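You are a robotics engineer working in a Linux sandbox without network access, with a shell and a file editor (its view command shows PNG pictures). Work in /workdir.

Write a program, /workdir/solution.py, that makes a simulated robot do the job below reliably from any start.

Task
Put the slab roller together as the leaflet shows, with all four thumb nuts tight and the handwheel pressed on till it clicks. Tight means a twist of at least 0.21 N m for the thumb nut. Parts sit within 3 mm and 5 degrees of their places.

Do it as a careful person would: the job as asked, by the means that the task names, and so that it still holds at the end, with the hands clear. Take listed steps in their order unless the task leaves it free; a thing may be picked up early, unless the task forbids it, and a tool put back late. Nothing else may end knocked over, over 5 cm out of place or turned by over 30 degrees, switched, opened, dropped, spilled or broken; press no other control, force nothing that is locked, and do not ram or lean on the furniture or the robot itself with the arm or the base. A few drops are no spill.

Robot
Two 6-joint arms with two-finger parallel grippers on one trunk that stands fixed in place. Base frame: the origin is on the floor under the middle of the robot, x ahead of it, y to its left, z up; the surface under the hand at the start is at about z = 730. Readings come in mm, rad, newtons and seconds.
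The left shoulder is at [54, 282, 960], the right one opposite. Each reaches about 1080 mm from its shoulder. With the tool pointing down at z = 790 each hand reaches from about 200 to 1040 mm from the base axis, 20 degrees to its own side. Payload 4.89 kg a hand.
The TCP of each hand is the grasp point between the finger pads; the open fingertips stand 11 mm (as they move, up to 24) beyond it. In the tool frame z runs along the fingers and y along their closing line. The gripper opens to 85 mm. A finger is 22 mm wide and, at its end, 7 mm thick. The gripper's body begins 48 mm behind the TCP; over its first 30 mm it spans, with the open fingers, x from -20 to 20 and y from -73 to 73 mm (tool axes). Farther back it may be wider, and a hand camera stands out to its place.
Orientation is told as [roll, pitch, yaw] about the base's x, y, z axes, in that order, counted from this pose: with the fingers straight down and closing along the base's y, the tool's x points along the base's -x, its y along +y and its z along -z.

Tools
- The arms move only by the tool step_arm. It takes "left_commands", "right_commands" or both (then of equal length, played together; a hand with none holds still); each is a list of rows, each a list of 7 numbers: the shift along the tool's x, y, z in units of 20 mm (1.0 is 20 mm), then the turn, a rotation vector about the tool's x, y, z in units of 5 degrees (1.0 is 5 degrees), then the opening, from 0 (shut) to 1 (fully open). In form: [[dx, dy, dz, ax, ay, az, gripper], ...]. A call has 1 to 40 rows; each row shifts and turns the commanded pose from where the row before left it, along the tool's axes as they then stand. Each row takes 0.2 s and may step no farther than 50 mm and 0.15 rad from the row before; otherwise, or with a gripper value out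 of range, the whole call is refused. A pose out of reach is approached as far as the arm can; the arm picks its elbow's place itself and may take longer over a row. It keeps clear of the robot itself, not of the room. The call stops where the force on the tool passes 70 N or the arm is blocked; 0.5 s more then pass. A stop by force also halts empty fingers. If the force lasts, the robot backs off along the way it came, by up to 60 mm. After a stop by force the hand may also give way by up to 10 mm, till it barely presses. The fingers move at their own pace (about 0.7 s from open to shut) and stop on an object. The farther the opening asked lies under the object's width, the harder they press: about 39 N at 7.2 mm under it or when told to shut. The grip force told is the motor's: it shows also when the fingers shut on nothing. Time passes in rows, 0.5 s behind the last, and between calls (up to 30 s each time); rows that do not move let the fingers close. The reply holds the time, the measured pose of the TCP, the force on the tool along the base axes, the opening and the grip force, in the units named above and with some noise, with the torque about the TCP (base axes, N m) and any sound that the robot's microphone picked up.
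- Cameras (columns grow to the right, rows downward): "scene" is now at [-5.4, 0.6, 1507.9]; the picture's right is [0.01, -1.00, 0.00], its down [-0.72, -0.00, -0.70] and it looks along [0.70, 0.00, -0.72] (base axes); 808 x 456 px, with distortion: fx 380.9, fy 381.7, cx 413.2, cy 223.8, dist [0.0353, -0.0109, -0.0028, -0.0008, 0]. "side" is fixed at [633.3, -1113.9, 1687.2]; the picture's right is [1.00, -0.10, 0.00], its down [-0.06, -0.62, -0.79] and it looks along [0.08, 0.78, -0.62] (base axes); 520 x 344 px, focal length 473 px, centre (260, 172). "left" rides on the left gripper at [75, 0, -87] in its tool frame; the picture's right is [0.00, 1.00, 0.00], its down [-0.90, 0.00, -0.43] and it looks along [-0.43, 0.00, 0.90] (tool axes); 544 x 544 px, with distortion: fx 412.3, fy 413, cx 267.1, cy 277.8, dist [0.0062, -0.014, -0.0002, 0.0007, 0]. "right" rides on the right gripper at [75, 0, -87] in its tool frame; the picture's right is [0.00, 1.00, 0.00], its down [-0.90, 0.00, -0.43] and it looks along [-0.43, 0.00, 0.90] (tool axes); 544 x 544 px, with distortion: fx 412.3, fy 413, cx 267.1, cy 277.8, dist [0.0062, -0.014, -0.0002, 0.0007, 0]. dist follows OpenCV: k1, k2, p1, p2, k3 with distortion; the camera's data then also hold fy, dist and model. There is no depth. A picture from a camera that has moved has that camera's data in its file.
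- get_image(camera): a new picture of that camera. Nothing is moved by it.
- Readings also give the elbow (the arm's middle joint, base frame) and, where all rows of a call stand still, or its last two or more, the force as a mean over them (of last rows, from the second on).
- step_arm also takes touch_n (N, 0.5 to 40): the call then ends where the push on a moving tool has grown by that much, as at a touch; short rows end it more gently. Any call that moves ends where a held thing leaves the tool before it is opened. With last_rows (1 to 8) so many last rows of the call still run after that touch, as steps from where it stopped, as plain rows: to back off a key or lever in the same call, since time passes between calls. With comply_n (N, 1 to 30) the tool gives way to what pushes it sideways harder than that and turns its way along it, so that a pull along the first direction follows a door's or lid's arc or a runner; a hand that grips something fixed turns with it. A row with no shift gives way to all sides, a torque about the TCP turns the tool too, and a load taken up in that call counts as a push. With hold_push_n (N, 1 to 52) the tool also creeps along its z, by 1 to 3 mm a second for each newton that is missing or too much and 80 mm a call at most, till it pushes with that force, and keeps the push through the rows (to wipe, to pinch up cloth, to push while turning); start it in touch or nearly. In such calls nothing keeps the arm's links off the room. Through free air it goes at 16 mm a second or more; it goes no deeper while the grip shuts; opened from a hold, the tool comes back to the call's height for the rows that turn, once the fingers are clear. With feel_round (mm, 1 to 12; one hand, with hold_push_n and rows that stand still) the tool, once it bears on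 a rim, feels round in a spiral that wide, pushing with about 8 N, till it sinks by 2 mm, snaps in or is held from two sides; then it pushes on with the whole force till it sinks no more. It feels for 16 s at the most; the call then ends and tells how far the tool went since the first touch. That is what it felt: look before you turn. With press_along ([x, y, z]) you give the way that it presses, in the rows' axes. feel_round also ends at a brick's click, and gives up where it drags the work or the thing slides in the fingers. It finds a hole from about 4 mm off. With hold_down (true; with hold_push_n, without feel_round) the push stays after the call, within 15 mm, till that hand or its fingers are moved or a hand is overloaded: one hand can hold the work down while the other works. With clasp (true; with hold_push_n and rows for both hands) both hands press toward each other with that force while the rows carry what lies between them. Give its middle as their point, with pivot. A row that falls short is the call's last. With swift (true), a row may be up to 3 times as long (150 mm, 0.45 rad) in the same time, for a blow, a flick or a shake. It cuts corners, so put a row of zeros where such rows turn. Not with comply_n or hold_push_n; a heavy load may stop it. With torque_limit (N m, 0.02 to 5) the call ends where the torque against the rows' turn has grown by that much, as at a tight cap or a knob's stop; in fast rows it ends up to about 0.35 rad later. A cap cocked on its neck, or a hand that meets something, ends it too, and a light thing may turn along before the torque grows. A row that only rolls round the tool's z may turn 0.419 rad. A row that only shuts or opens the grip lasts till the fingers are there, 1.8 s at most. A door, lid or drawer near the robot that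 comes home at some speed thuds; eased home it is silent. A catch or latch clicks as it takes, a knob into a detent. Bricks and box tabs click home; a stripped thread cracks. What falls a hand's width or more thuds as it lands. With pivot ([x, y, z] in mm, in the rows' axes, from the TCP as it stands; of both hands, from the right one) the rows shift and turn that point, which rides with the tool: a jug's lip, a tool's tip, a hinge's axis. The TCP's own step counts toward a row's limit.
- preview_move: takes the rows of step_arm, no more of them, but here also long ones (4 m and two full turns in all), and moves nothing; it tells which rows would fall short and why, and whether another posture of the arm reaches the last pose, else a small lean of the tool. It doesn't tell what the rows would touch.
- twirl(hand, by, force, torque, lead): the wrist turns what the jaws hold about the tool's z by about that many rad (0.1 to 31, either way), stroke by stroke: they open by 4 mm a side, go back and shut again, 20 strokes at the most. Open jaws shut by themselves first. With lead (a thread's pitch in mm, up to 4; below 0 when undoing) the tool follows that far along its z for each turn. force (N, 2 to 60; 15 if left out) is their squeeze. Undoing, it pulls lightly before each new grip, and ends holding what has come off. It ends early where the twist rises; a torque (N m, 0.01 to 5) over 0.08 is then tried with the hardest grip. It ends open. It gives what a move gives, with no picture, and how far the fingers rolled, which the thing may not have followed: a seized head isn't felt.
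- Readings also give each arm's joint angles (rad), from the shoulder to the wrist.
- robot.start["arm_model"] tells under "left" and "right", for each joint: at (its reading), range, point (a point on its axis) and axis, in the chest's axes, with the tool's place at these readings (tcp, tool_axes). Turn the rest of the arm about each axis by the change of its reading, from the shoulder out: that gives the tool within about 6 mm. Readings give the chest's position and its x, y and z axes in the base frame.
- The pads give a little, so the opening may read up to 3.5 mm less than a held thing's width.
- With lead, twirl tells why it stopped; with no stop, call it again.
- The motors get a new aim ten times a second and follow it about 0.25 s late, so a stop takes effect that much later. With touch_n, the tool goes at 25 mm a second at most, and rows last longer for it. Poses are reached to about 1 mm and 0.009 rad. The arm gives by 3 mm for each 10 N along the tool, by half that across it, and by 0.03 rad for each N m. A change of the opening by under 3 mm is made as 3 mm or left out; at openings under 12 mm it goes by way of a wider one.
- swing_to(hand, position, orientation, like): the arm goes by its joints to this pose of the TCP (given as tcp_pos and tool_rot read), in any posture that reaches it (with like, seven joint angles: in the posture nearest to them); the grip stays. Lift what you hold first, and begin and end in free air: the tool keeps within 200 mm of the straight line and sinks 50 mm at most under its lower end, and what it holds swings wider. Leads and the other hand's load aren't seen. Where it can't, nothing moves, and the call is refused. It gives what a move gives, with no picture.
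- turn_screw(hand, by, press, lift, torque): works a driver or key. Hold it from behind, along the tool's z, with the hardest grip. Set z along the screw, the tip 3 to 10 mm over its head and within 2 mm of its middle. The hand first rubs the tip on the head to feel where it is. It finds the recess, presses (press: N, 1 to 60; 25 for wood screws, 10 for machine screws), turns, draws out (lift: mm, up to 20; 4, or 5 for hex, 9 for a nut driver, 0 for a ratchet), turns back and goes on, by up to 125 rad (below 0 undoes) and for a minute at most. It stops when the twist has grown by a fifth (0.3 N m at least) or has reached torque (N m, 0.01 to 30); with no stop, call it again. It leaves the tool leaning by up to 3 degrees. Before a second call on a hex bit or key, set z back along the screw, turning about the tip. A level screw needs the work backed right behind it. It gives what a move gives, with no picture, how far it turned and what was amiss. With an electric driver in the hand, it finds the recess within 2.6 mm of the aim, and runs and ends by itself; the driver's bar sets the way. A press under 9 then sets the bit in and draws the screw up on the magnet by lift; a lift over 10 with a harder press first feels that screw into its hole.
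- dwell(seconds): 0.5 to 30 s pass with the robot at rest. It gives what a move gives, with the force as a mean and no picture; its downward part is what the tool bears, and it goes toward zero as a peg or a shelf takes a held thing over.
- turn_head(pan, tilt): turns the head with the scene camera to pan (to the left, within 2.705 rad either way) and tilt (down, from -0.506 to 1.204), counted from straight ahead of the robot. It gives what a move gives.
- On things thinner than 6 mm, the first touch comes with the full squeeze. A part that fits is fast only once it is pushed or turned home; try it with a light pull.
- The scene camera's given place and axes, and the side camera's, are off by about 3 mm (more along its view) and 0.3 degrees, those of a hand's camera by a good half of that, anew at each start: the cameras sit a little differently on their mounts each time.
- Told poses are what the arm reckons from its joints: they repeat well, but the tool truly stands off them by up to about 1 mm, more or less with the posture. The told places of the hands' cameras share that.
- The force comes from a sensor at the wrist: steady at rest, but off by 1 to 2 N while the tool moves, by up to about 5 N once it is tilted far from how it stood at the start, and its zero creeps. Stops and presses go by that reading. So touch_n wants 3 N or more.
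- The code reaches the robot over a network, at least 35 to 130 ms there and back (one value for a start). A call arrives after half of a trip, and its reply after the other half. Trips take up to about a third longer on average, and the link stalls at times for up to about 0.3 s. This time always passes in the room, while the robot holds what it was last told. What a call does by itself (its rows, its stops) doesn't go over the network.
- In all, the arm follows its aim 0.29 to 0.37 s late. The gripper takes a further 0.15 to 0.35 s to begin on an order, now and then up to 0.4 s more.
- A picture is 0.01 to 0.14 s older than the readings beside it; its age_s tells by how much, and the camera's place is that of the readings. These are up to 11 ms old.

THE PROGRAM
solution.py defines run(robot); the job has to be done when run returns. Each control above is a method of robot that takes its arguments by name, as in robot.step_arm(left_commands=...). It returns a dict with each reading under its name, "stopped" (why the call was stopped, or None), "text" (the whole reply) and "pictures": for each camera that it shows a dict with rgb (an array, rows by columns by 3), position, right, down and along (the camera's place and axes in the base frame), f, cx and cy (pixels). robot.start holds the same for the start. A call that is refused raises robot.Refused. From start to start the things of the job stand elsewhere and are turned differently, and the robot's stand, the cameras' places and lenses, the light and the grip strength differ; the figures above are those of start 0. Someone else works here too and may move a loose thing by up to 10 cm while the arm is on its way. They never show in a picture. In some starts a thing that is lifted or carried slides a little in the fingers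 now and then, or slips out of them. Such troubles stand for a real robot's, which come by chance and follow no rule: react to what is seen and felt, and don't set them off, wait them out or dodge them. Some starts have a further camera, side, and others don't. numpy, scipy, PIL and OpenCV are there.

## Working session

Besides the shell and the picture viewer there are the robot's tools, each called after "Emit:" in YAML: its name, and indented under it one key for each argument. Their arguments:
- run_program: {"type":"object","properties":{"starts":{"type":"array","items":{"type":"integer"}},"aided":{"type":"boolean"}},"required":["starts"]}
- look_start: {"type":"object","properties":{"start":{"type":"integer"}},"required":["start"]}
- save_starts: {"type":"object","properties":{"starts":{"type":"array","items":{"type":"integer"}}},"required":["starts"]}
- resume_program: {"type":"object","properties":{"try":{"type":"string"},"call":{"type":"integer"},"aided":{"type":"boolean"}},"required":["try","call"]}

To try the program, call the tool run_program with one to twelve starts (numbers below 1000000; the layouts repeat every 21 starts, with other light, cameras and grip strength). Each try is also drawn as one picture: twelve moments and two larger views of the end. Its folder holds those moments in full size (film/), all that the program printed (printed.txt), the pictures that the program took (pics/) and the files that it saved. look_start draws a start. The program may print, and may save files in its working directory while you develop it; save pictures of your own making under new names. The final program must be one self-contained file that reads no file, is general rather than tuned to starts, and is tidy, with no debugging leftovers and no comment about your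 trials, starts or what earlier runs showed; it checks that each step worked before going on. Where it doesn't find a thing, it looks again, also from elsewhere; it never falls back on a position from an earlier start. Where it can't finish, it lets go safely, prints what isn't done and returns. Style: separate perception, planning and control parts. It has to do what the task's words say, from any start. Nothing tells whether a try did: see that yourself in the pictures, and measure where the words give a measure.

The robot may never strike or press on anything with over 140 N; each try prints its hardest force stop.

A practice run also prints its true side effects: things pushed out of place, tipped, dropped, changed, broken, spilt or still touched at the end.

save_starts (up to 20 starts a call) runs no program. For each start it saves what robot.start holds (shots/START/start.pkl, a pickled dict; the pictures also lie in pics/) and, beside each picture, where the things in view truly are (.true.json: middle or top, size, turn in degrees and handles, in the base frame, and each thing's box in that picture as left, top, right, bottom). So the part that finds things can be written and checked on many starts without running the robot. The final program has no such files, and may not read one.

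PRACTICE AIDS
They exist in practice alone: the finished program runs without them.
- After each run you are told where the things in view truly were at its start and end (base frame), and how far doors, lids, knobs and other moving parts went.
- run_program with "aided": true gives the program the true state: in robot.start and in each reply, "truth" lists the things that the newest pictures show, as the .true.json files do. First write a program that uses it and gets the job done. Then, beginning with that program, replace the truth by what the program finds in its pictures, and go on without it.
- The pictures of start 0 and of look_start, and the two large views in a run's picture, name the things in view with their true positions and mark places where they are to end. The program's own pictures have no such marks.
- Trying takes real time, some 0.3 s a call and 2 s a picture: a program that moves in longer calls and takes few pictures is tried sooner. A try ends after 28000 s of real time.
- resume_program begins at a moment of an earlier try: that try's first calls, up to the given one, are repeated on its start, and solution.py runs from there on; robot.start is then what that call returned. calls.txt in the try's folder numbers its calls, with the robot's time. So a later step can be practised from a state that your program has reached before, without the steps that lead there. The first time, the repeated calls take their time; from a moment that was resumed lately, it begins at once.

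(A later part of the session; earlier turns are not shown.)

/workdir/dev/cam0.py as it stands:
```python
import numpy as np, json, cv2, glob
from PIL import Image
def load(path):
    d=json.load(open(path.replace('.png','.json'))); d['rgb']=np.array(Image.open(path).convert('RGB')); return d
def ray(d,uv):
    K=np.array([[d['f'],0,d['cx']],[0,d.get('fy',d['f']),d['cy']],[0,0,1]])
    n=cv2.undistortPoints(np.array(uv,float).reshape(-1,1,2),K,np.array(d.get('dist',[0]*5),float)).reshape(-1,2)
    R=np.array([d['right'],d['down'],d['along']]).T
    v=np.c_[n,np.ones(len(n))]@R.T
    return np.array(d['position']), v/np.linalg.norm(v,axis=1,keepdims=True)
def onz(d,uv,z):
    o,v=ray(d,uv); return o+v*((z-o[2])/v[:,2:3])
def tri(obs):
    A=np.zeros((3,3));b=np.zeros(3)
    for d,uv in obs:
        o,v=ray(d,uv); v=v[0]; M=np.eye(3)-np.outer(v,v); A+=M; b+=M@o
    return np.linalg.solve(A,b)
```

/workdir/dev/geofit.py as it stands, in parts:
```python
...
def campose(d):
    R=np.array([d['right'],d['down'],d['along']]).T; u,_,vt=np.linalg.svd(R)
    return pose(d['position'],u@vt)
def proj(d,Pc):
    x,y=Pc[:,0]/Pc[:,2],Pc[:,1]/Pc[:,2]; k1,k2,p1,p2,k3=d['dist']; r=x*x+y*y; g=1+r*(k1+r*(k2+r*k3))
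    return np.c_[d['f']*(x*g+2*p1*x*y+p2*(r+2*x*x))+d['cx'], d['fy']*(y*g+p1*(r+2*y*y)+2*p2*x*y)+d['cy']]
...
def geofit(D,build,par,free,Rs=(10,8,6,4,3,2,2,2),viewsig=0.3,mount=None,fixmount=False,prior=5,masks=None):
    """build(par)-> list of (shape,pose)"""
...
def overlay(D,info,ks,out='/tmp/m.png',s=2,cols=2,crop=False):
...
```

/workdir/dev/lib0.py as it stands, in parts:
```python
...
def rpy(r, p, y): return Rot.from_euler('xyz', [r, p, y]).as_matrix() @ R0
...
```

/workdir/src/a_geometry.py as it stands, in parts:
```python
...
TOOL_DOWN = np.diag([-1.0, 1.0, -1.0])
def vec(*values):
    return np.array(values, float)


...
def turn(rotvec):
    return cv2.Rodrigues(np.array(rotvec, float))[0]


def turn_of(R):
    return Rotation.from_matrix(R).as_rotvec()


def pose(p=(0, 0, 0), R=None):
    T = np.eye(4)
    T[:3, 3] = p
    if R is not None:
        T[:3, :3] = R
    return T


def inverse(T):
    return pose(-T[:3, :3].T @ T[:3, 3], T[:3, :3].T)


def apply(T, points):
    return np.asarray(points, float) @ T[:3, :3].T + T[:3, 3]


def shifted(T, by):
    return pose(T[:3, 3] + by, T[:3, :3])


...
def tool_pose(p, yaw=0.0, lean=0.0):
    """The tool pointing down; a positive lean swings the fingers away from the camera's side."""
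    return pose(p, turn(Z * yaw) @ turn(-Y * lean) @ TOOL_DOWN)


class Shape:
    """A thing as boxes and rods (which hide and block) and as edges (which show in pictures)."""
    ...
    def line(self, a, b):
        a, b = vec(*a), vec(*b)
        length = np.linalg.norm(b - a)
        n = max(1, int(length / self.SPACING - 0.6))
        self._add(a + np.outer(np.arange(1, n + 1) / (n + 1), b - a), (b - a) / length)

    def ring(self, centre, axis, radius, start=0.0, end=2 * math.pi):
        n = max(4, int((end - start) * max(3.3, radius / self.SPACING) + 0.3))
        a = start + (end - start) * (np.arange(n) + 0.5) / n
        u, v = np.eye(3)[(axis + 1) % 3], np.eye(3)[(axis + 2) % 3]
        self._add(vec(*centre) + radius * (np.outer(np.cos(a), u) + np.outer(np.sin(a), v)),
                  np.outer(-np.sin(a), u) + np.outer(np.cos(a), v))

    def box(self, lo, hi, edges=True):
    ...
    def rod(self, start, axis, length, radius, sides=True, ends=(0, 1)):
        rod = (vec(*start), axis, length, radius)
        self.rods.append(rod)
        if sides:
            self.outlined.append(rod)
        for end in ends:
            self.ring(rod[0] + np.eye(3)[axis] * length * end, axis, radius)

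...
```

View /tmp/m.png

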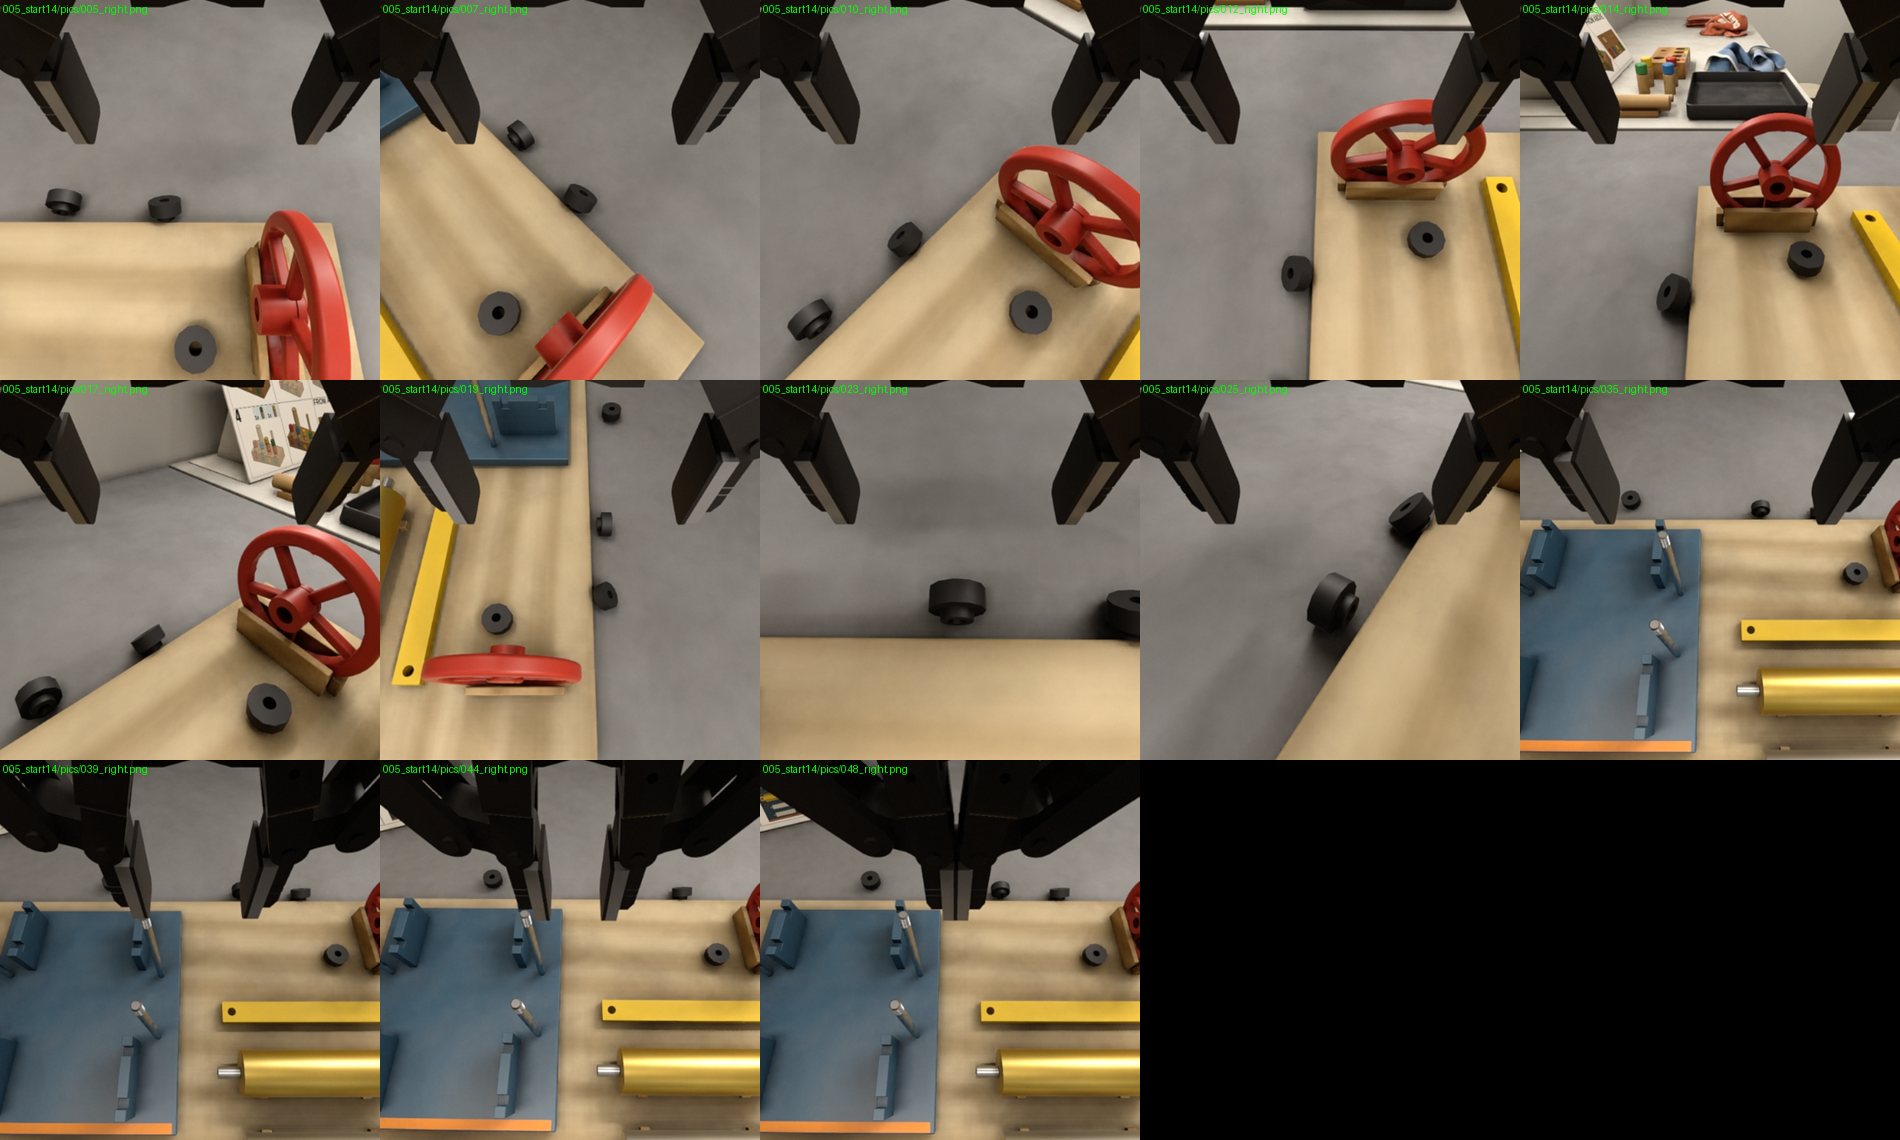

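View /tmp/m2.png

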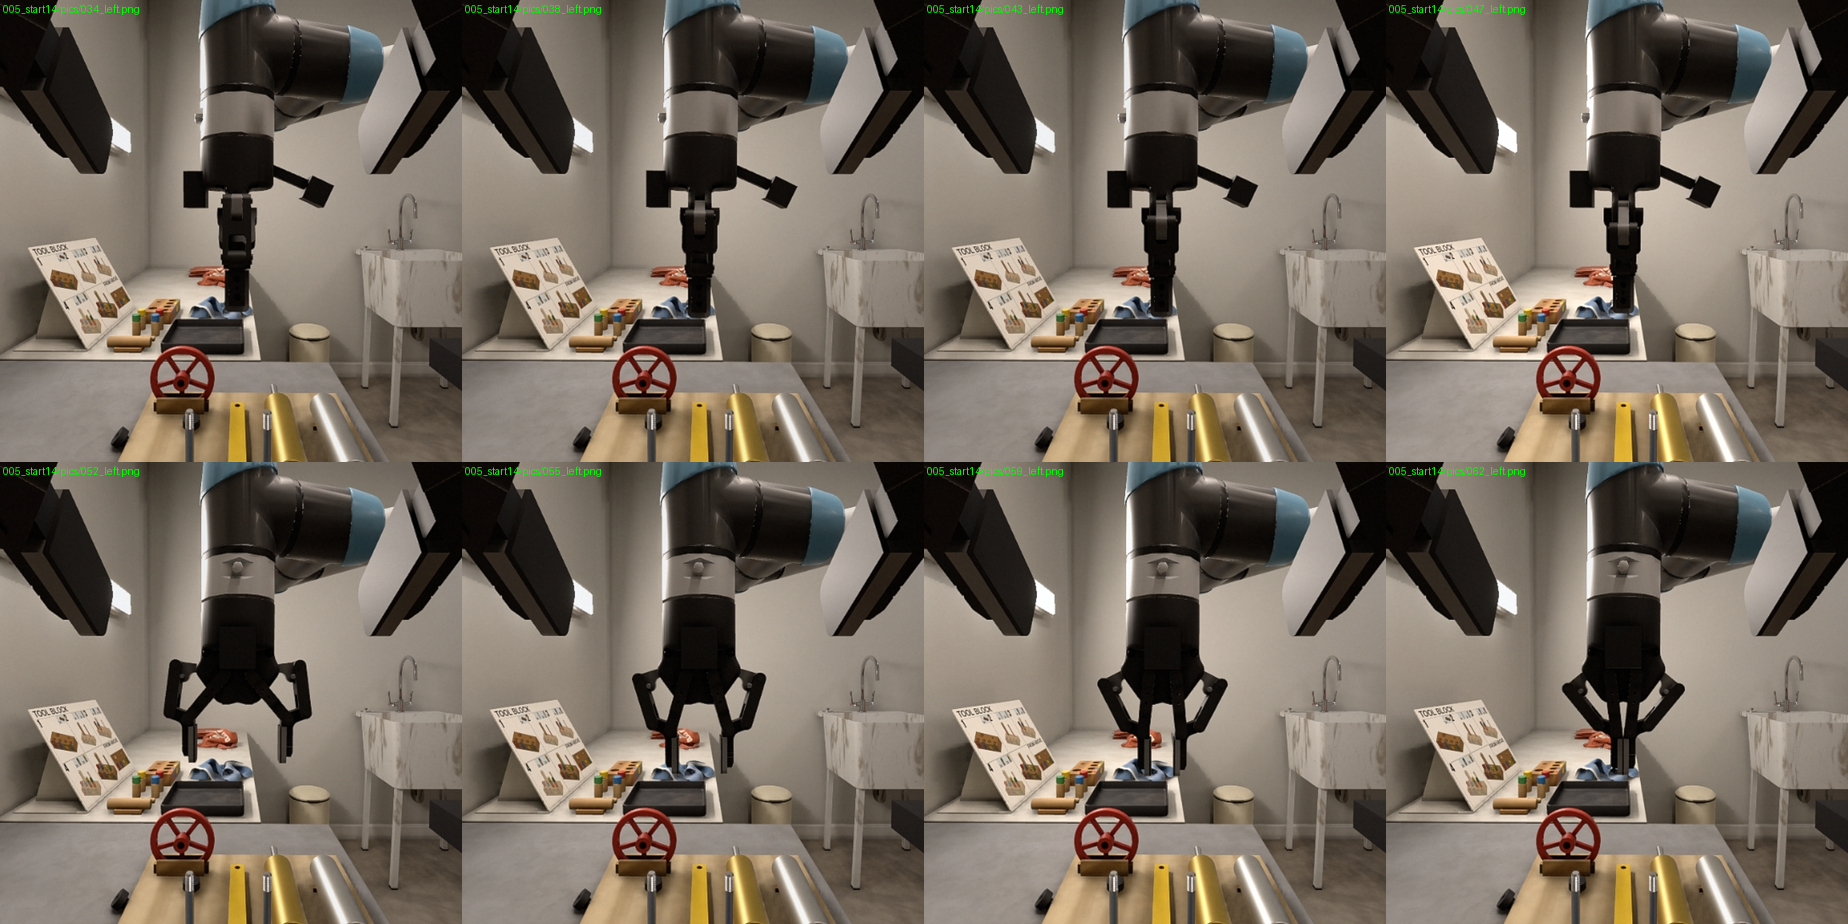

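```bash
cd /workdir/dev; cat > rect_grip.py <<'EOF'
from geofit import *
from lib0 import rpy
log=pickle.load(open('/workdir/runs/005_start14/grip.pkl','rb'))
ims=[]
for k in (2,4,5,6):
    d,r=log[k]; T=pose(r['right_tcp_pos'],rpy(*r['right_tool_rot'])); s=2.2
    a,z=np.meshgrid(np.arange(-105,105,1/s),np.arange(-260,40,1/s))
    P=np.c_[a.ravel(),0*a.ravel(),z.ravel()] if k<4 else np.c_[0*a.ravel(),a.ravel(),z.ravel()]
    uv=proj(d,apply(inverse(campose(d))@T,P)).astype(np.float32).reshape(*a.shape,2)
    im=cv2.remap(d['rgb'],uv[...,0],uv[...,1],cv2.INTER_CUBIC); im=(255*(im/255)**0.55).astype(np.uint8).copy()
    for v in range(-100,101,20): cv2.line(im,(int((v+105)*s),0),(int((v+105)*s),im.shape[0]),(0,255,0) if v else (255,0,0),1); cv2.putText(im,str(v),(int((v+105)*s),12),0,0.4,(255,255,0))
    for v in range(-260,41,20): cv2.line(im,(0,int((v+260)*s)),(im.shape[1],int((v+260)*s)),(0,255,0) if v else (255,0,0),1); cv2.putText(im,str(v),(0,int((v+260)*s)),0,0.4,(255,255,0))
    ims.append(im)
cv2.imwrite('/tmp/m.png',np.hstack(ims)[...,::-1])
EOF
python3 rect_grip.py
cat > fit_wheel.py <<'EOF'
from geofit import *
D=[load(f) for f in sorted(glob.glob('/workdir/runs/005_start14/pics/*_right.png'))[1:11]]
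def nut(p):
    s=Shape(); s.rod((0,0,p['nb']),2,p['nH']-p['nb'],p['nR']); s.ring((0,0,p['nH']),2,p['nr']); s.rod((0,0,0),2,p['nb'],p['bR'],ends=(0,)); s.ring((0,0,0),2,p['nr']); return s
def build(p):
    s=Shape()
    a=np.linspace(0,2*np.pi,24,endpoint=False)
    for y in (-p['w'],p['w']): s.ring((0,y,0),1,p['R']); s.ring((0,y,0),1,p['r'])
    for t in a:
        c=vec(np.cos(t),0,np.sin(t))*(p['R']+p['r'])/2; s.rod(c-Y*p['w'],1,2*p['w'],(p['R']-p['r'])/2,False,())
    s.rod((0,p['h0'],0),1,p['h1']-p['h0'],p['hR'],ends=(1,)); s.ring((0,p['h1'],0),1,p['hr'])
    out=[(s,pose((p['x'],p['y'],p['z']),turn(vec(p['rx'],0,p['rz'])/100)))]
    h=Shape(); h.box((-p['kx'],p['k0'],0),(p['kx'],p['k1'],p['kh'])); h.box((-p['kx'],-p['k0'],0),(p['kx'],-p['k1'],p['kh'])); out.append((h,pose((p['x'],p['ky'],742))))
    n=nut(p)
    out.append((n,pose((p['n1x'],p['n1y'],p['n1z']))))
    out.append((n,pose((p['n2x'],p['n2y'],p['n2z']),turn(Z*p['n2a']/100)@turn(Y*np.pi/2))@pose((0,0,-8))))
    g=Shape(); g.box((-12,-103,0),(12,103,12))
    for a in (-1,1): g.ring((0,a*92,12),2,4.4)
    out.append((g,pose((p['gx'],p['gy'],p['gz']))))
    return out
from cam0 import tri
def P(k,x,y): return D[k],(543-(x-(k%5)*380)/0.7,543-(y-(k//5)*380)/0.7)
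hub=tri([P(3,1404,177),P(4,1777,187),P(5,284,615),P(2,1055,241)]); n1=tri([P(0,195,348),P(1,498,313),P(3,1427,238),P(6,496,617)]); print(hub,n1)
par=dict(x=hub[0],y=hub[1]-17,z=hub[2],rx=0,rz=0,w=6,R=55,r=45,h0=0,h1=17,hR=12,hr=6,kx=40,k0=8,k1=16,kh=20,ky=hub[1]-17,nb=5,nH=16,nR=13.7,nr=3.7,bR=7.5,n1x=n1[0],n1y=n1[1],n1z=742,n2x=779,n2y=-188,n2z=743.5,n2a=0,gx=600,gy=-255,gz=742)
par,m,vs,info=geofit(D,build,par,list(par),Rs=(12,12,10,10,8,8,6,5,4,3,3,2,2,2))
print({k:round(float(v),2) for k,v in par.items()}); print(m)
overlay(D,info,[0,4,5,6,7,8],s=1.15,cols=3,out='/tmp/m2.png')
EOF
python3 fit_wheel.py
```

```text
[ 694.94 -334.23  797.78] [ 675.24 -300.57  760.84]
n 4575 median |res| 0.3767543360590935
{'x': 694.7, 'y': -352.76, 'z': 796.6, 'rx': 0.2, 'rz': -0.03, 'w': 5.52, 'R': 53.96, 'r': 44.63, 'h0': -0.0, 'h1': 18.23, 'hR': 12.88, 'hr': 6.09, 'kx': 41.58, 'k0': 7.29, 'k1': 13.32, 'kh': 19.55, 'ky': -352.55, 'nb': 5.02, 'nH': 15.99, 'nR': 13.65, 'nr': 4.11, 'bR': 7.76, 'n1x': 672.59, 'n1y': -300.6, 'n1z': 741.68, 'n2x': 779.01, 'n2y': -188.37, 'n2z': 742.57, 'n2a': -0.2, 'gx': 600.4, 'gy': -254.49, 'gz': 741.47}
[ 0.65  0.12 -3.94 -0.    0.31 -0.15]
```

View /tmp/m.png

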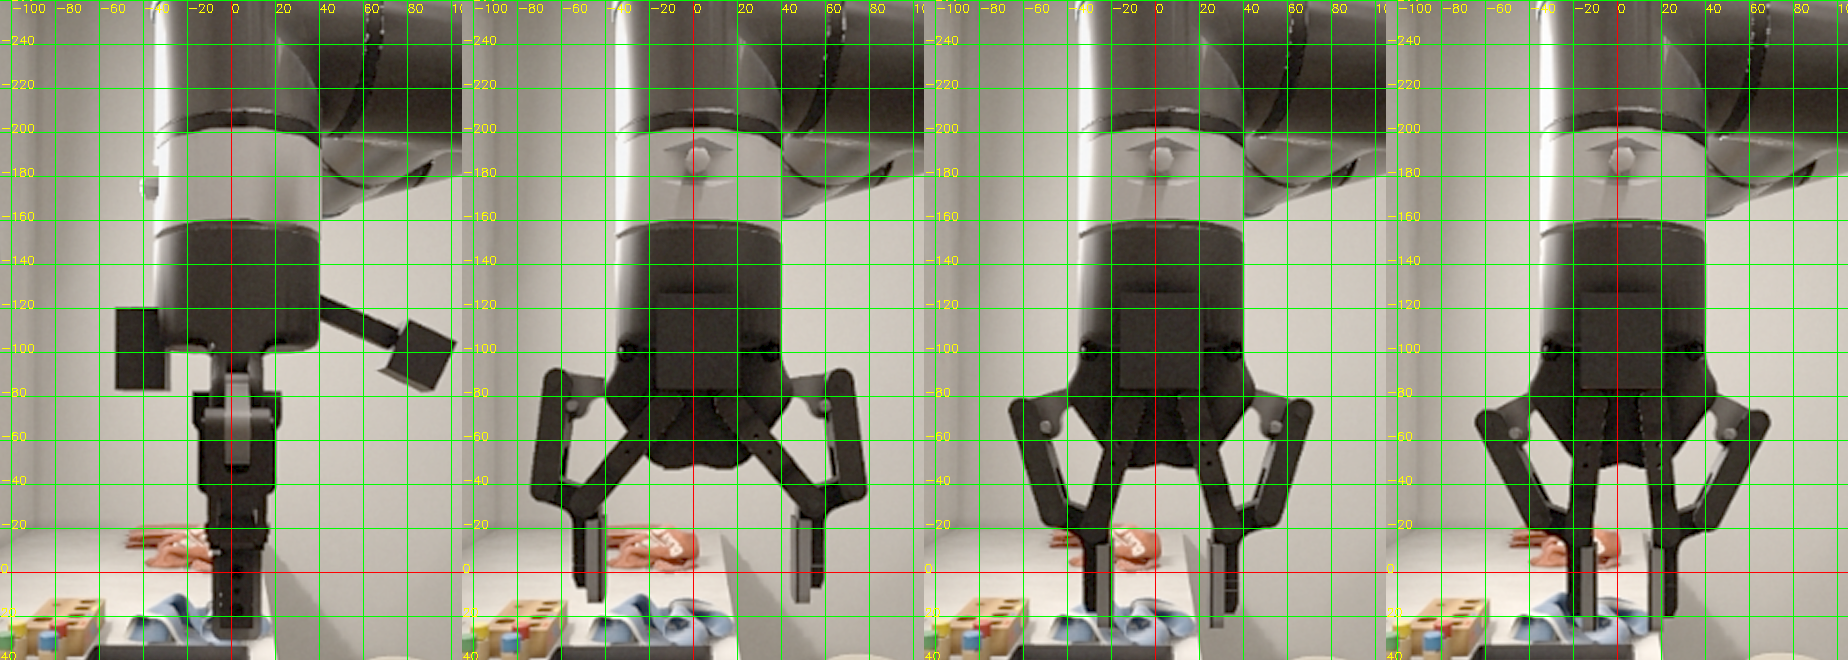

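View /tmp/m2.png

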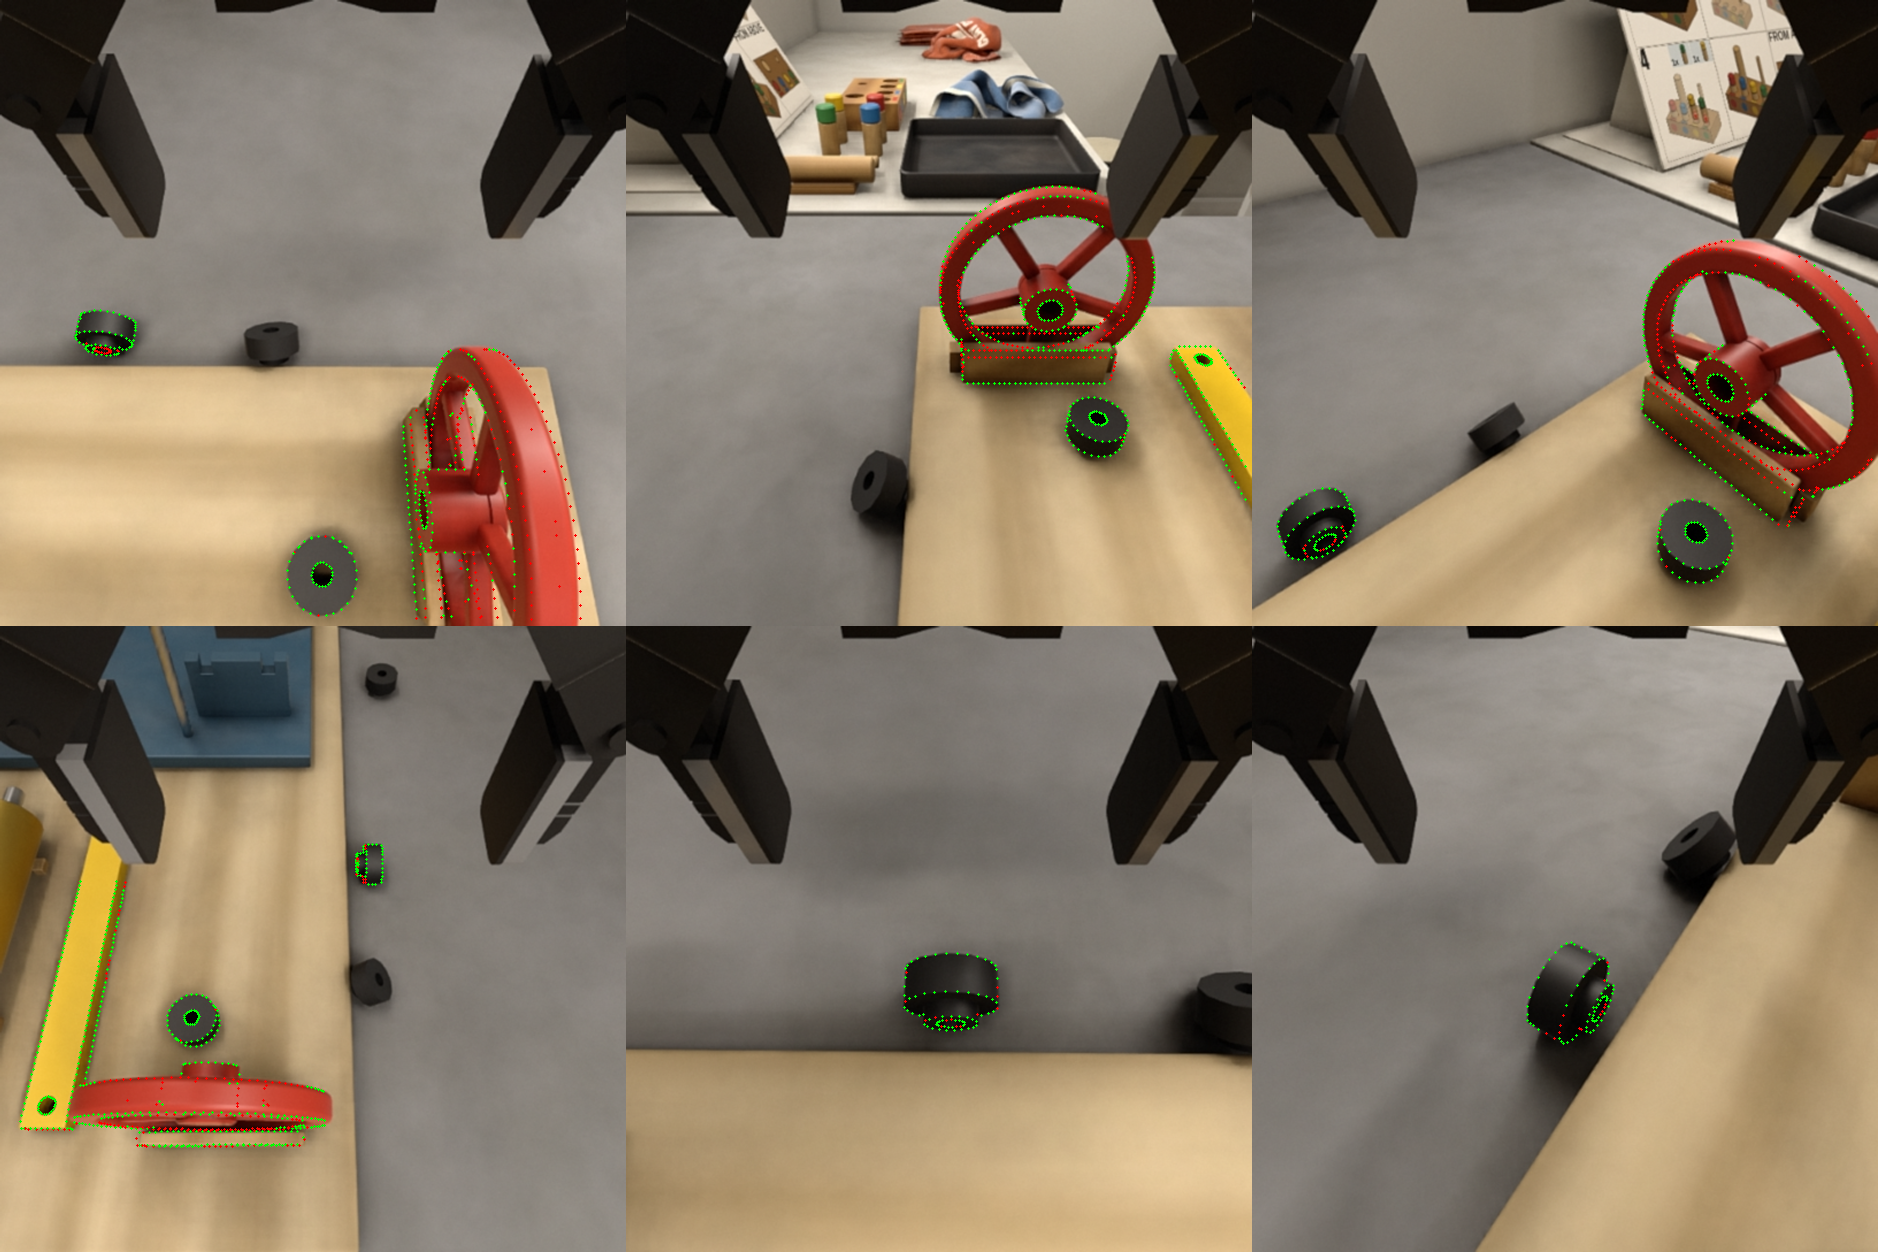

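```bash
cd /workdir; cat > dev/exp_lib.py <<'EOF'
import pickle
LOG=open('log.txt','w')
def log(*a): print(*a,file=LOG,flush=True)
np.set_printoptions(precision=2,suppress=True,linewidth=200)
def tip(o): return math.sqrt(57**2-(o/2-5.5)**2)-32.4
class Arm:
    def __init__(s,robot,side):
        s.robot,s.side=robot,side; s.read(robot.start); s.aim=s.tcp.copy(); s.grip=1.0 if s.opening>80 else (0 if robot.start[side+'_gripper_force']>10 else s.opening/85); s.n=0
    def read(s,r):
        s.r=r; s.tcp=pose(r[s.side+'_tcp_pos'],Rotation.from_euler('xyz',r[s.side+'_tool_rot']).as_matrix()@TOOL_DOWN)
        s.F=vec(*r[s.side+'_wrist_force']); s.M=vec(*r[s.side+'_torque']); s.opening=r[s.side+'_opening']
    def show(s,tag):
        r=s.r; extra=[l for l in r['text'].split('\n') if not l.startswith(('left','right','t:','chest','head pan'))]
        log(tag,r['t'],s.side,s.tcp[:3,3],r[s.side+'_tool_rot'],'err',s.tcp[:3,3]-s.aim[:3,3],'F',s.F,'M',s.M,'o',s.opening,r[s.side+'_gripper_force'],extra)
    def move(s,*goals,step=40,tag='move',still=0,**kw):
        rows=[]; A=s.aim
        for B in goals:
            d=B[:3,3]-A[:3,3]; w=turn_of(A[:3,:3].T@B[:3,:3]); n=int(max(1,math.ceil(np.linalg.norm(d)/step),math.ceil(np.linalg.norm(w)/0.14)))
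            for i in range(n): rows.append([float(v) for v in (*((A[:3,:3]@turn(w*i/n)).T@d/n/20),*(np.degrees(w/n)/5),s.grip)])
            A=B
        rows+=[[0,0,0,0,0,0,s.grip]]*still
        s.aim=A
        while rows:
            s.read(s.robot.step_arm(**{s.side+'_commands':rows[:40]},**kw)); rows=rows[40:]
            if s.r['stopped']: break
        s.show(tag)
        if s.r['stopped'] or 'hold_push_n' in kw or 'comply_n' in kw: s.aim=s.tcp.copy()
        return s.r['stopped']
    def jaws(s,o): s.grip=o/85; s.move(s.aim,tag='jaws')
    def pic(s):
        r=s.robot.get_image(camera=s.side); s.n+=1; pickle.dump(r,open(f'{s.side}{s.n:03d}.pkl','wb')); log('pic',s.side,s.n)
    def call(s,name,**kw):
        s.read(getattr(s.robot,name)(**kw)); s.show(name); s.aim=s.tcp.copy()
B=vec(658.2,62.6,756)
def pick(A,x,y,ztip,yaw,w,op,lean=0):
    T=tool_pose((x,y,ztip+tip(w)),yaw,lean); A.grip=op/85
    A.move(pose((*A.aim[:2,3],1000),A.aim[:3,:3]),pose((x,y,1000),T[:3,:3]),shifted(T,Z*50)); A.pic()
    A.move(T,step=5,touch_n=8); A.jaws(0); A.pic(); A.move(shifted(T,Z*30),step=10); A.move(pose((x,y,1000),T[:3,:3]))
    return T
EOF
cat src/a_geometry.py dev/exp_lib.py > solution.py; cat >> solution.py <<'EOF'
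def block(L,x,y,a,h,side,z0,off=(0,0)):
    pick(L,x,y,742+h-16,math.radians(a),22,36)
    g=h-16+tip(22)
    p=B+(off[0],side*92+off[1],139+g)
    L.move(tool_pose(p+Z*30),tool_pose(p+Z*5)); L.pic()
    L.move(tool_pose(p-Z*15),step=2,touch_n=8,tag='enter')
    L.move(L.aim,still=2,tag='rest')
    if L.tcp[2,3]>p[2]-5:
        L.move(L.aim,still=3,hold_push_n=10,feel_round=4,tag='feel')
    L.move(shifted(L.aim,Z*(B[2]+z0+g-2-L.aim[2,3])),step=5,touch_n=12,tag='down'); L.pic()
    L.jaws(34); L.pic()
    L.move(shifted(L.aim,Z*(1000-L.aim[2,3])),step=20)
def roller(A,x,y,z0,yaw):
    pick(A,x,y,764.5-14,yaw,45,62)
    p=B+(0,0,z0-14+tip(45))
    A.move(tool_pose((*p[:2],1000),yaw),tool_pose(p+Z*40,yaw)); A.pic()
    A.move(tool_pose(p-Z*3,yaw),step=3,touch_n=8,tag='seat'); A.jaws(56); A.pic()
    A.move(tool_pose((*p[:2],1000),yaw),step=20)
def run(robot):
    L,R=Arm(robot,'left'),Arm(robot,'right')
    R.move(tool_pose((450,-400,1050)))
    block(L,683.1,222.7,0,32,-1,0)
    block(L,518,207.75,-8,32,1,0,(0,1.2))
    L.move(tool_pose((450,400,1050)))
    roller(R,509.3,-197,32,math.pi/2)
    R.move(tool_pose((450,-400,1050)))
    block(L,490.2,36.7,86.4,51,-1,32,(1.5,0))
    block(L,661.1,272.6,-18,51,1,32,(0,-2))
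    L.move(tool_pose((450,400,1050)))
    roller(R,584.3,-197,83,math.pi/2)
    R.move(tool_pose((450,-400,1050)))
    block(L,683,328.5,0,39,-1,83)
    block(L,464,293.7,-80,39,1,83)
    L.move(tool_pose((450,400,1050)))
EOF
```

```text
(no output)
```

Emit:
run_program:
  starts: [1]

```text
start 1: the program ran to its end; ended at 226 s after 130 calls; force stops 0; side effects: mill cap0 on the floor; picture: runs/006_start1/film.png
truly, at the start (base frame, mm): lower bearing block middle [518.0, 208.0, 758.0], turned 82.0 degrees; lower bearing block middle [683.0, 223.0, 758.0], turned -90.0 degrees; gap block middle [490.0, 37.0, 767.0], turned 176.0 degrees; gap block middle [661.0, 273.0, 767.0], turned 72.0 degrees; bearing cap middle [464.0, 294.0, 767.0], turned -170.0 degrees; bearing cap middle [683.0, 329.0, 767.0], turned -90.0 degrees; plain roller middle [509.0, -197.0, 764.0], turned 180.0 degrees; driven roller middle [584.0, -218.0, 764.0], turned 180.0 degrees; feed roller middle [514.0, 437.0, 755.0], turned 180.0 degrees; feed roller middle [576.0, 437.0, 755.0], turned 180.0 degrees; feed roller middle [638.0, 437.0, 755.0], turned 180.0 degrees; feed roller middle [700.0, 437.0, 755.0], turned 180.0 degrees; guard bar middle [650.0, -205.0, 748.0], turned -90.0 degrees; thumb nut middle [860.0, -22.0, 738.0], turned 121.0 degrees; thumb nut middle [773.0, -250.0, 750.0], turned 50.0 degrees; thumb nut middle [824.0, -115.0, 741.0], turned 134.0 degrees
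truly, at the end (base frame, mm): lower bearing block middle [658.0, 155.0, 772.0], turned 90.0 degrees; lower bearing block middle [683.0, 223.0, 758.0], turned -90.0 degrees; gap block middle [658.0, -29.0, 803.0], turned 90.0 degrees; gap block middle [657.0, 155.0, 814.0], turned 90.0 degrees; bearing cap middle [-497.0, 449.0, 11.0], turned 148.0 degrees; bearing cap middle [659.0, -29.0, 904.0], turned -90.0 degrees; plain roller middle [659.0, 63.0, 783.0], turned 160.0 degrees; driven roller middle [658.0, 41.0, 832.0], turned 167.0 degrees; feed roller middle [514.0, 437.0, 755.0], turned 180.0 degrees; feed roller middle [576.0, 437.0, 755.0], turned 180.0 degrees; feed roller middle [638.0, 437.0, 755.0], turned -180.0 degrees; feed roller middle [700.0, 437.0, 755.0], turned -180.0 degrees; guard bar middle [650.0, -205.0, 748.0], turned -90.0 degrees; thumb nut middle [860.0, -22.0, 738.0], turned 121.0 degrees; thumb nut middle [773.0, -250.0, 750.0], turned 50.0 degrees; thumb nut middle [824.0, -115.0, 741.0], turned 134.0 degrees
```

```bash
cd /workdir; grep -v '^move\|^pic' runs/006_start1/log.txt | cut -c1-330
```

```text
jaws 7.9 left [683.  223.  828.7] [-0.003, 0.003, 0.0] err [-0.1  0.   0.2] F [ 0.6  0.1 -0.3] M [-0.01  0.09 -0.02] o 0.0 32.9 []
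enter 16.1 left [657.1 -30.3 919.2] [0.005, -0.002, 0.0] err [-1.1  -0.9  -1.13] F [-0.1 -1.  -0.1] M [ 0.14 -0.01  0.01] o 0.0 32.8 []
rest 17.4 left [657.1 -30.3 919.2] [0.005, -0.002, 0.0] err [-1.1  -0.9  -1.13] F [-0.1 -0.8  0.1] M [ 0.12 -0.02  0.02] o 0.0 32.9 []
down 23.1 left [657.6 -30.  811.3] [0.0, -0.01, 0.0] err [-0.6  -0.6  16.97] F [-0.3 -0.7  1.3] M [ 0.1  -0.09  0.  ] o 0.0 33.3 ["stopped in row 26 (left hand): the force on the tool changed by as much as was asked; the commanded pose now lies on the row's line, as far along as the tool got"]
jaws 24.6 left [657.7 -30.1 811.6] [0.0, -0.002, 0.0] err [ 0.1 -0.1  0.3] F [-0.2 -0.2  0.2] M [ 0.02 -0.03  0.  ] o 34.1 0.0 []
jaws 34.9 left [517.9 207.8 784.1] [-0.002, 0.007, -0.14] err [-0.1   0.05  1.77] F [-0.7 -0.9  0. ] M [ 0.09 -0.09  0.01] o 22.0 43.7 []
enter 42.6 left [659.  155.8 920.9] [0.0, 0.005, -0.002] err [0.8  0.   0.57] F [-0.1 -0.5 -1.1] M [0.06 0.   0.02] o 22.0 43.3 []
rest 44.0 left [659.  155.8 920.8] [0.0, 0.007, -0.002] err [0.8  0.   0.47] F [ 0.  -0.3 -0.7] M [0.03 0.03 0.01] o 22.0 43.5 []
down 45.2 left [659.  155.8 920.8] [0.0, 0.007, -0.002] err [  0.8    0.   126.47] F [ 0.5 -0.7 -0.6] M [0.06 0.06 0.02] o 22.0 43.2 ["stopped in row 3 (left hand): the force on the tool changed by as much as was asked; the commanded pose now lies on the row's line, as far along as the tool got"]
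jaws 46.6 left [659.  155.8 920.8] [0.0, 0.007, -0.002] err [0. 0. 0.] F [ 0.  -0.3 -0.5] M [0.03 0.   0.01] o 34.4 0.0 []
jaws 60.1 right [ 508.3 -196.7  772.9] [0.0, -0.003, 1.574] err [-1.    0.3   0.39] F [ 0.2 -0.6  0.3] M [-0.03  0.   -0.02] o 45.0 43.0 []
seat 70.4 right [657.5  63.6 794.4] [-0.002, -0.016, 1.574] err [-0.7   1.    1.39] F [-0.4  0.8  1. ] M [ 0.36 -0.01  0.02] o 45.0 42.9 []
jaws 72.2 right [657.4  63.7 794.6] [0.0, -0.016, 1.574] err [-0.8   1.1   1.59] F [ 0.  -0.1  0.3] M [ 0.03 -0.01  0.  ] o 55.5 0.0 []
jaws 87.0 left [490.4  36.6 800.4] [0.0, 0.0, 1.506] err [ 0.2  -0.1  -0.93] F [-0.5  0.   1.3] M [ 0.   -0.03  0.  ] o 22.0 44.0 []
enter 95.4 left [660.3 -29.9 953.3] [0.003, 0.0, -0.002] err [ 0.6  -0.5  13.97] F [-0.3 -0.7  0.7] M [0.06 0.   0.  ] o 22.0 43.6 ["stopped in row 7 (left hand): the force on the tool changed by as much as was asked; the commanded pose now lies on the row's line, as far along as the tool got"]
rest 96.9 left [660.3 -29.8 953.3] [0.003, 0.0, -0.002] err [0.  0.1 0. ] F [ 0.1 -0.5  0.1] M [0.04 0.   0.02] o 22.0 43.4 []
feel 108.0 left [657.7 -28.5 873.2] [0.003, 0.0, -0.002] err [ -2.6   1.4 -80.1] F [-0.3 -0.2 -0.6] M [ 0.03 -0.04  0.01] o 22.0 43.6 ['the left tool went since the first touch: [-2.4, 1.1, -80.2]']
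down 110.0 left [657.4 -28.9 845. ] [0.003, 0.0, -0.002] err [-0.3  -0.4  -0.33] F [-0.6  0.  -0.6] M [-0.02 -0.06  0.02] o 22.0 44.2 []
jaws 111.4 left [657.5 -28.8 845.4] [0.003, 0.0, -0.002] err [-0.2  -0.3   0.07] F [-0.5  0.4  0.6] M [-0.06 -0.06  0.  ] o 34.4 0.1 []
jaws 121.6 left [659.6 273.  801.1] [0.002, 0.002, -0.314] err [-1.5   0.4  -0.23] F [ 0.6 -0.7  1.8] M [0.12 0.09 0.01] o 22.0 43.6 []
enter 128.3 left [657.3 152.6 954. ] [0.0, 0.002, 0.0] err [-0.9   0.   14.67] F [ 0.5 -0.5  1. ] M [0.06 0.13 0.03] o 22.0 44.1 ["stopped in row 6 (left hand): the force on the tool changed by as much as was asked; the commanded pose now lies on the row's line, as far along as the tool got"]
rest 129.7 left [657.2 152.6 954. ] [0.0, 0.0, 0.0] err [-0.1  0.   0. ] F [ 0.2 -0.9  0.5] M [0.13 0.09 0.03] o 22.0 44.5 []
feel 140.6 left [656.1 155.8 873.6] [-0.007, -0.018, 0.0] err [ -1.2   3.2 -80.4] F [ 0.4  0.3 -1.4] M [-0.05  0.07  0.  ] o 22.0 44.3 ['the left tool went since the first touch: [-1.4, 3.2, -80.4]']
down 142.5 left [656.5 155.6 847.7] [-0.005, -0.012, 0.0] err [ 0.4  -0.2   2.37] F [0.2 0.6 3.7] M [-0.02  0.27  0.02] o 22.0 44.1 []
jaws 144.4 left [656.6 155.6 847.6] [-0.005, -0.01, 0.0] err [ 0.5  -0.2   2.27] F [0.3 0.1 0.6] M [-0.02  0.04  0.03] o 34.4 0.1 []
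jaws 158.8 right [ 582.7 -196.6  771.7] [0.0, 0.0, 1.572] err [-1.6   0.4  -0.81] F [0.2 0.2 0.2] M [ 0.14 -0.02 -0.05] o 45.0 43.7 []
seat 168.6 right [656.3  63.3 844.1] [-0.002, -0.011, 1.567] err [-1.9   0.7   0.09] F [1.9 0.  0.8] M [ 0.27 -0.02 -0.13] o 44.3 43.2 []
jaws 170.3 right [656.2  63.4 844.2] [0.0, -0.014, 1.567] err [-2.    0.8   0.19] F [-0.5  0.2 -0.3] M [-0.02 -0.07  0.  ] o 55.5 0.0 []
jaws 184.1 left [682.2 328.6 790.1] [0.002, 0.0, 0.007] err [-0.8   0.1   0.77] F [-0.7 -0.9  0.4] M [ 0.09 -0.05  0.  ] o 22.0 43.3 []
enter 192.7 left [658.5 -29.7 934.4] [0.004, 0.0, 0.005] err [ 0.3  -0.3   7.07] F [-0.7  0.3 -2.2] M [ 0.12 -0.03  0.01] o 22.0 43.8 ["stopped in row 10 (left hand): the force on the tool changed by as much as was asked; the commanded pose now lies on the row's line, as far along as the tool got"]
rest 194.0 left [658.5 -29.7 934.7] [0.004, 0.0, 0.007] err [0.  0.  0.3] F [-0.5  0.3 -2.1] M [ 0.06 -0.05  0.01] o 22.0 43.7 []
down 195.2 left [658.4 -29.7 934.4] [0.003, -0.003, 0.005] err [-0.1   0.   50.07] F [-0.7 -0.1  1.1] M [ 0.15 -0.12 -0.01] o 22.0 43.9 ["stopped in row 3 (left hand): the force on the tool changed by as much as was asked; the commanded pose now lies on the row's line, as far along as the tool got"]
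jaws 196.7 left [658.5 -29.7 934.4] [0.003, -0.003, 0.005] err [0.1 0.  0. ] F [-0.2 -0.3  0. ] M [ 0.04 -0.02  0.02] o 33.5 0.1 []
jaws 206.6 left [463.8 293.6 788.8] [0.0, 0.0, -1.4] err [-0.2  -0.1  -0.53] F [-0.8  0.1  1.4] M [0.12 0.02 0.06] o 22.0 43.4 []
enter 215.7 left [657.7 154.3 927. ] [0.002, 0.0, -0.004] err [-0.5  -0.3  -0.33] F [-0.8 -0.3  0. ] M [ 0.03 -0.1   0.03] o 0.0 35.0 []
rest 217.0 left [657.7 154.3 927.1] [0.002, 0.0, -0.004] err [-0.5  -0.3  -0.23] F [-0.5 -0.1 -0.3] M [ 0.01 -0.03  0.03] o 0.0 35.1 []
down 219.5 left [658.1 154.2 884. ] [0.002, 0.0, -0.004] err [-0.1  -0.4  -0.33] F [ 0.4 -0.1 -0.2] M [0.01 0.07 0.01] o 0.0 35.0 []
jaws 221.0 left [658.  154.2 884.1] [0.002, 0.0, -0.004] err [-0.2  -0.4  -0.23] F [ 0.  -0.5 -0.4] M [0.07 0.01 0.01] o 34.1 0.1 []
```

```bash
cd /workdir; grep -v '^pic' runs/006_start1/log.txt | cut -c1-260 | sed -n '1,5p;92,104p'; python3 - <<'EOF'
import pickle,cv2,numpy as np,glob
ims=[]
for n in [1,2,6,7,8,9,10,12,13,14,15,22,23,24,25,26,27,28]:
    r=pickle.load(open(f'/workdir/runs/006_start1/left{n:03d}.pkl','rb')); im=r['pictures']['left']['rgb'][::-1,::-1].copy(); im=cv2.resize(im,(320,320),interpolation=cv2.INTER_AREA); cv2.putText(im,str(n),(150,20),0,0.6,(0,255,0),2); ims.append(im)
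cv2.imwrite('/tmp/m.png',np.vstack([np.hstack(ims[i:i+6]) for i in range(0,18,6)])[...,::-1])
EOF
```

```text
move 2.1 right [ 448.7 -399.8 1050.6] [0.004, -0.002, 0.002] err [-1.3  0.2  0.6] F [-0.6  1.3  0.2] M [-0.18 -0.07 -0.02] o 85.2 0.0 []
move 5.2 left [682.7 222.2 832.2] [0.0, 0.005, 0.0] err [-0.4  -0.5  -0.13] F [0.3 0.2 0.1] M [-0.03  0.05 -0.02] o 36.3 0.2 []
move 6.6 left [683.1 223.  828.5] [-0.003, 0.003, 0.0] err [ 0.    0.3  46.17] F [ 1.   1.2 -0.6] M [-0.03  0.09  0.05] o 36.3 0.0 ["stopped in row 3 (left hand): the force on the tool changed by as much as was asked; the commanded pose now lies on the row's l
jaws 7.9 left [683.  223.  828.7] [-0.003, 0.003, 0.0] err [-0.1  0.   0.2] F [ 0.6  0.1 -0.3] M [-0.01  0.09 -0.02] o 0.0 32.9 []
move 9.2 left [683.1 222.5 813. ] [0.005, -0.003, 0.0] err [ 0.   -0.2   0.67] F [ 0.  -0.8  0.4] M [0.11 0.   0.  ] o 0.0 33.3 []
move 225.6 left [ 450.3  400.1 1050. ] [-0.002, -0.003, -0.003] err [0.3 0.1 0. ] F [ 0.4 -0.1 -0.2] M [0.03 0.05 0.01] o 34.1 0.0 []
```

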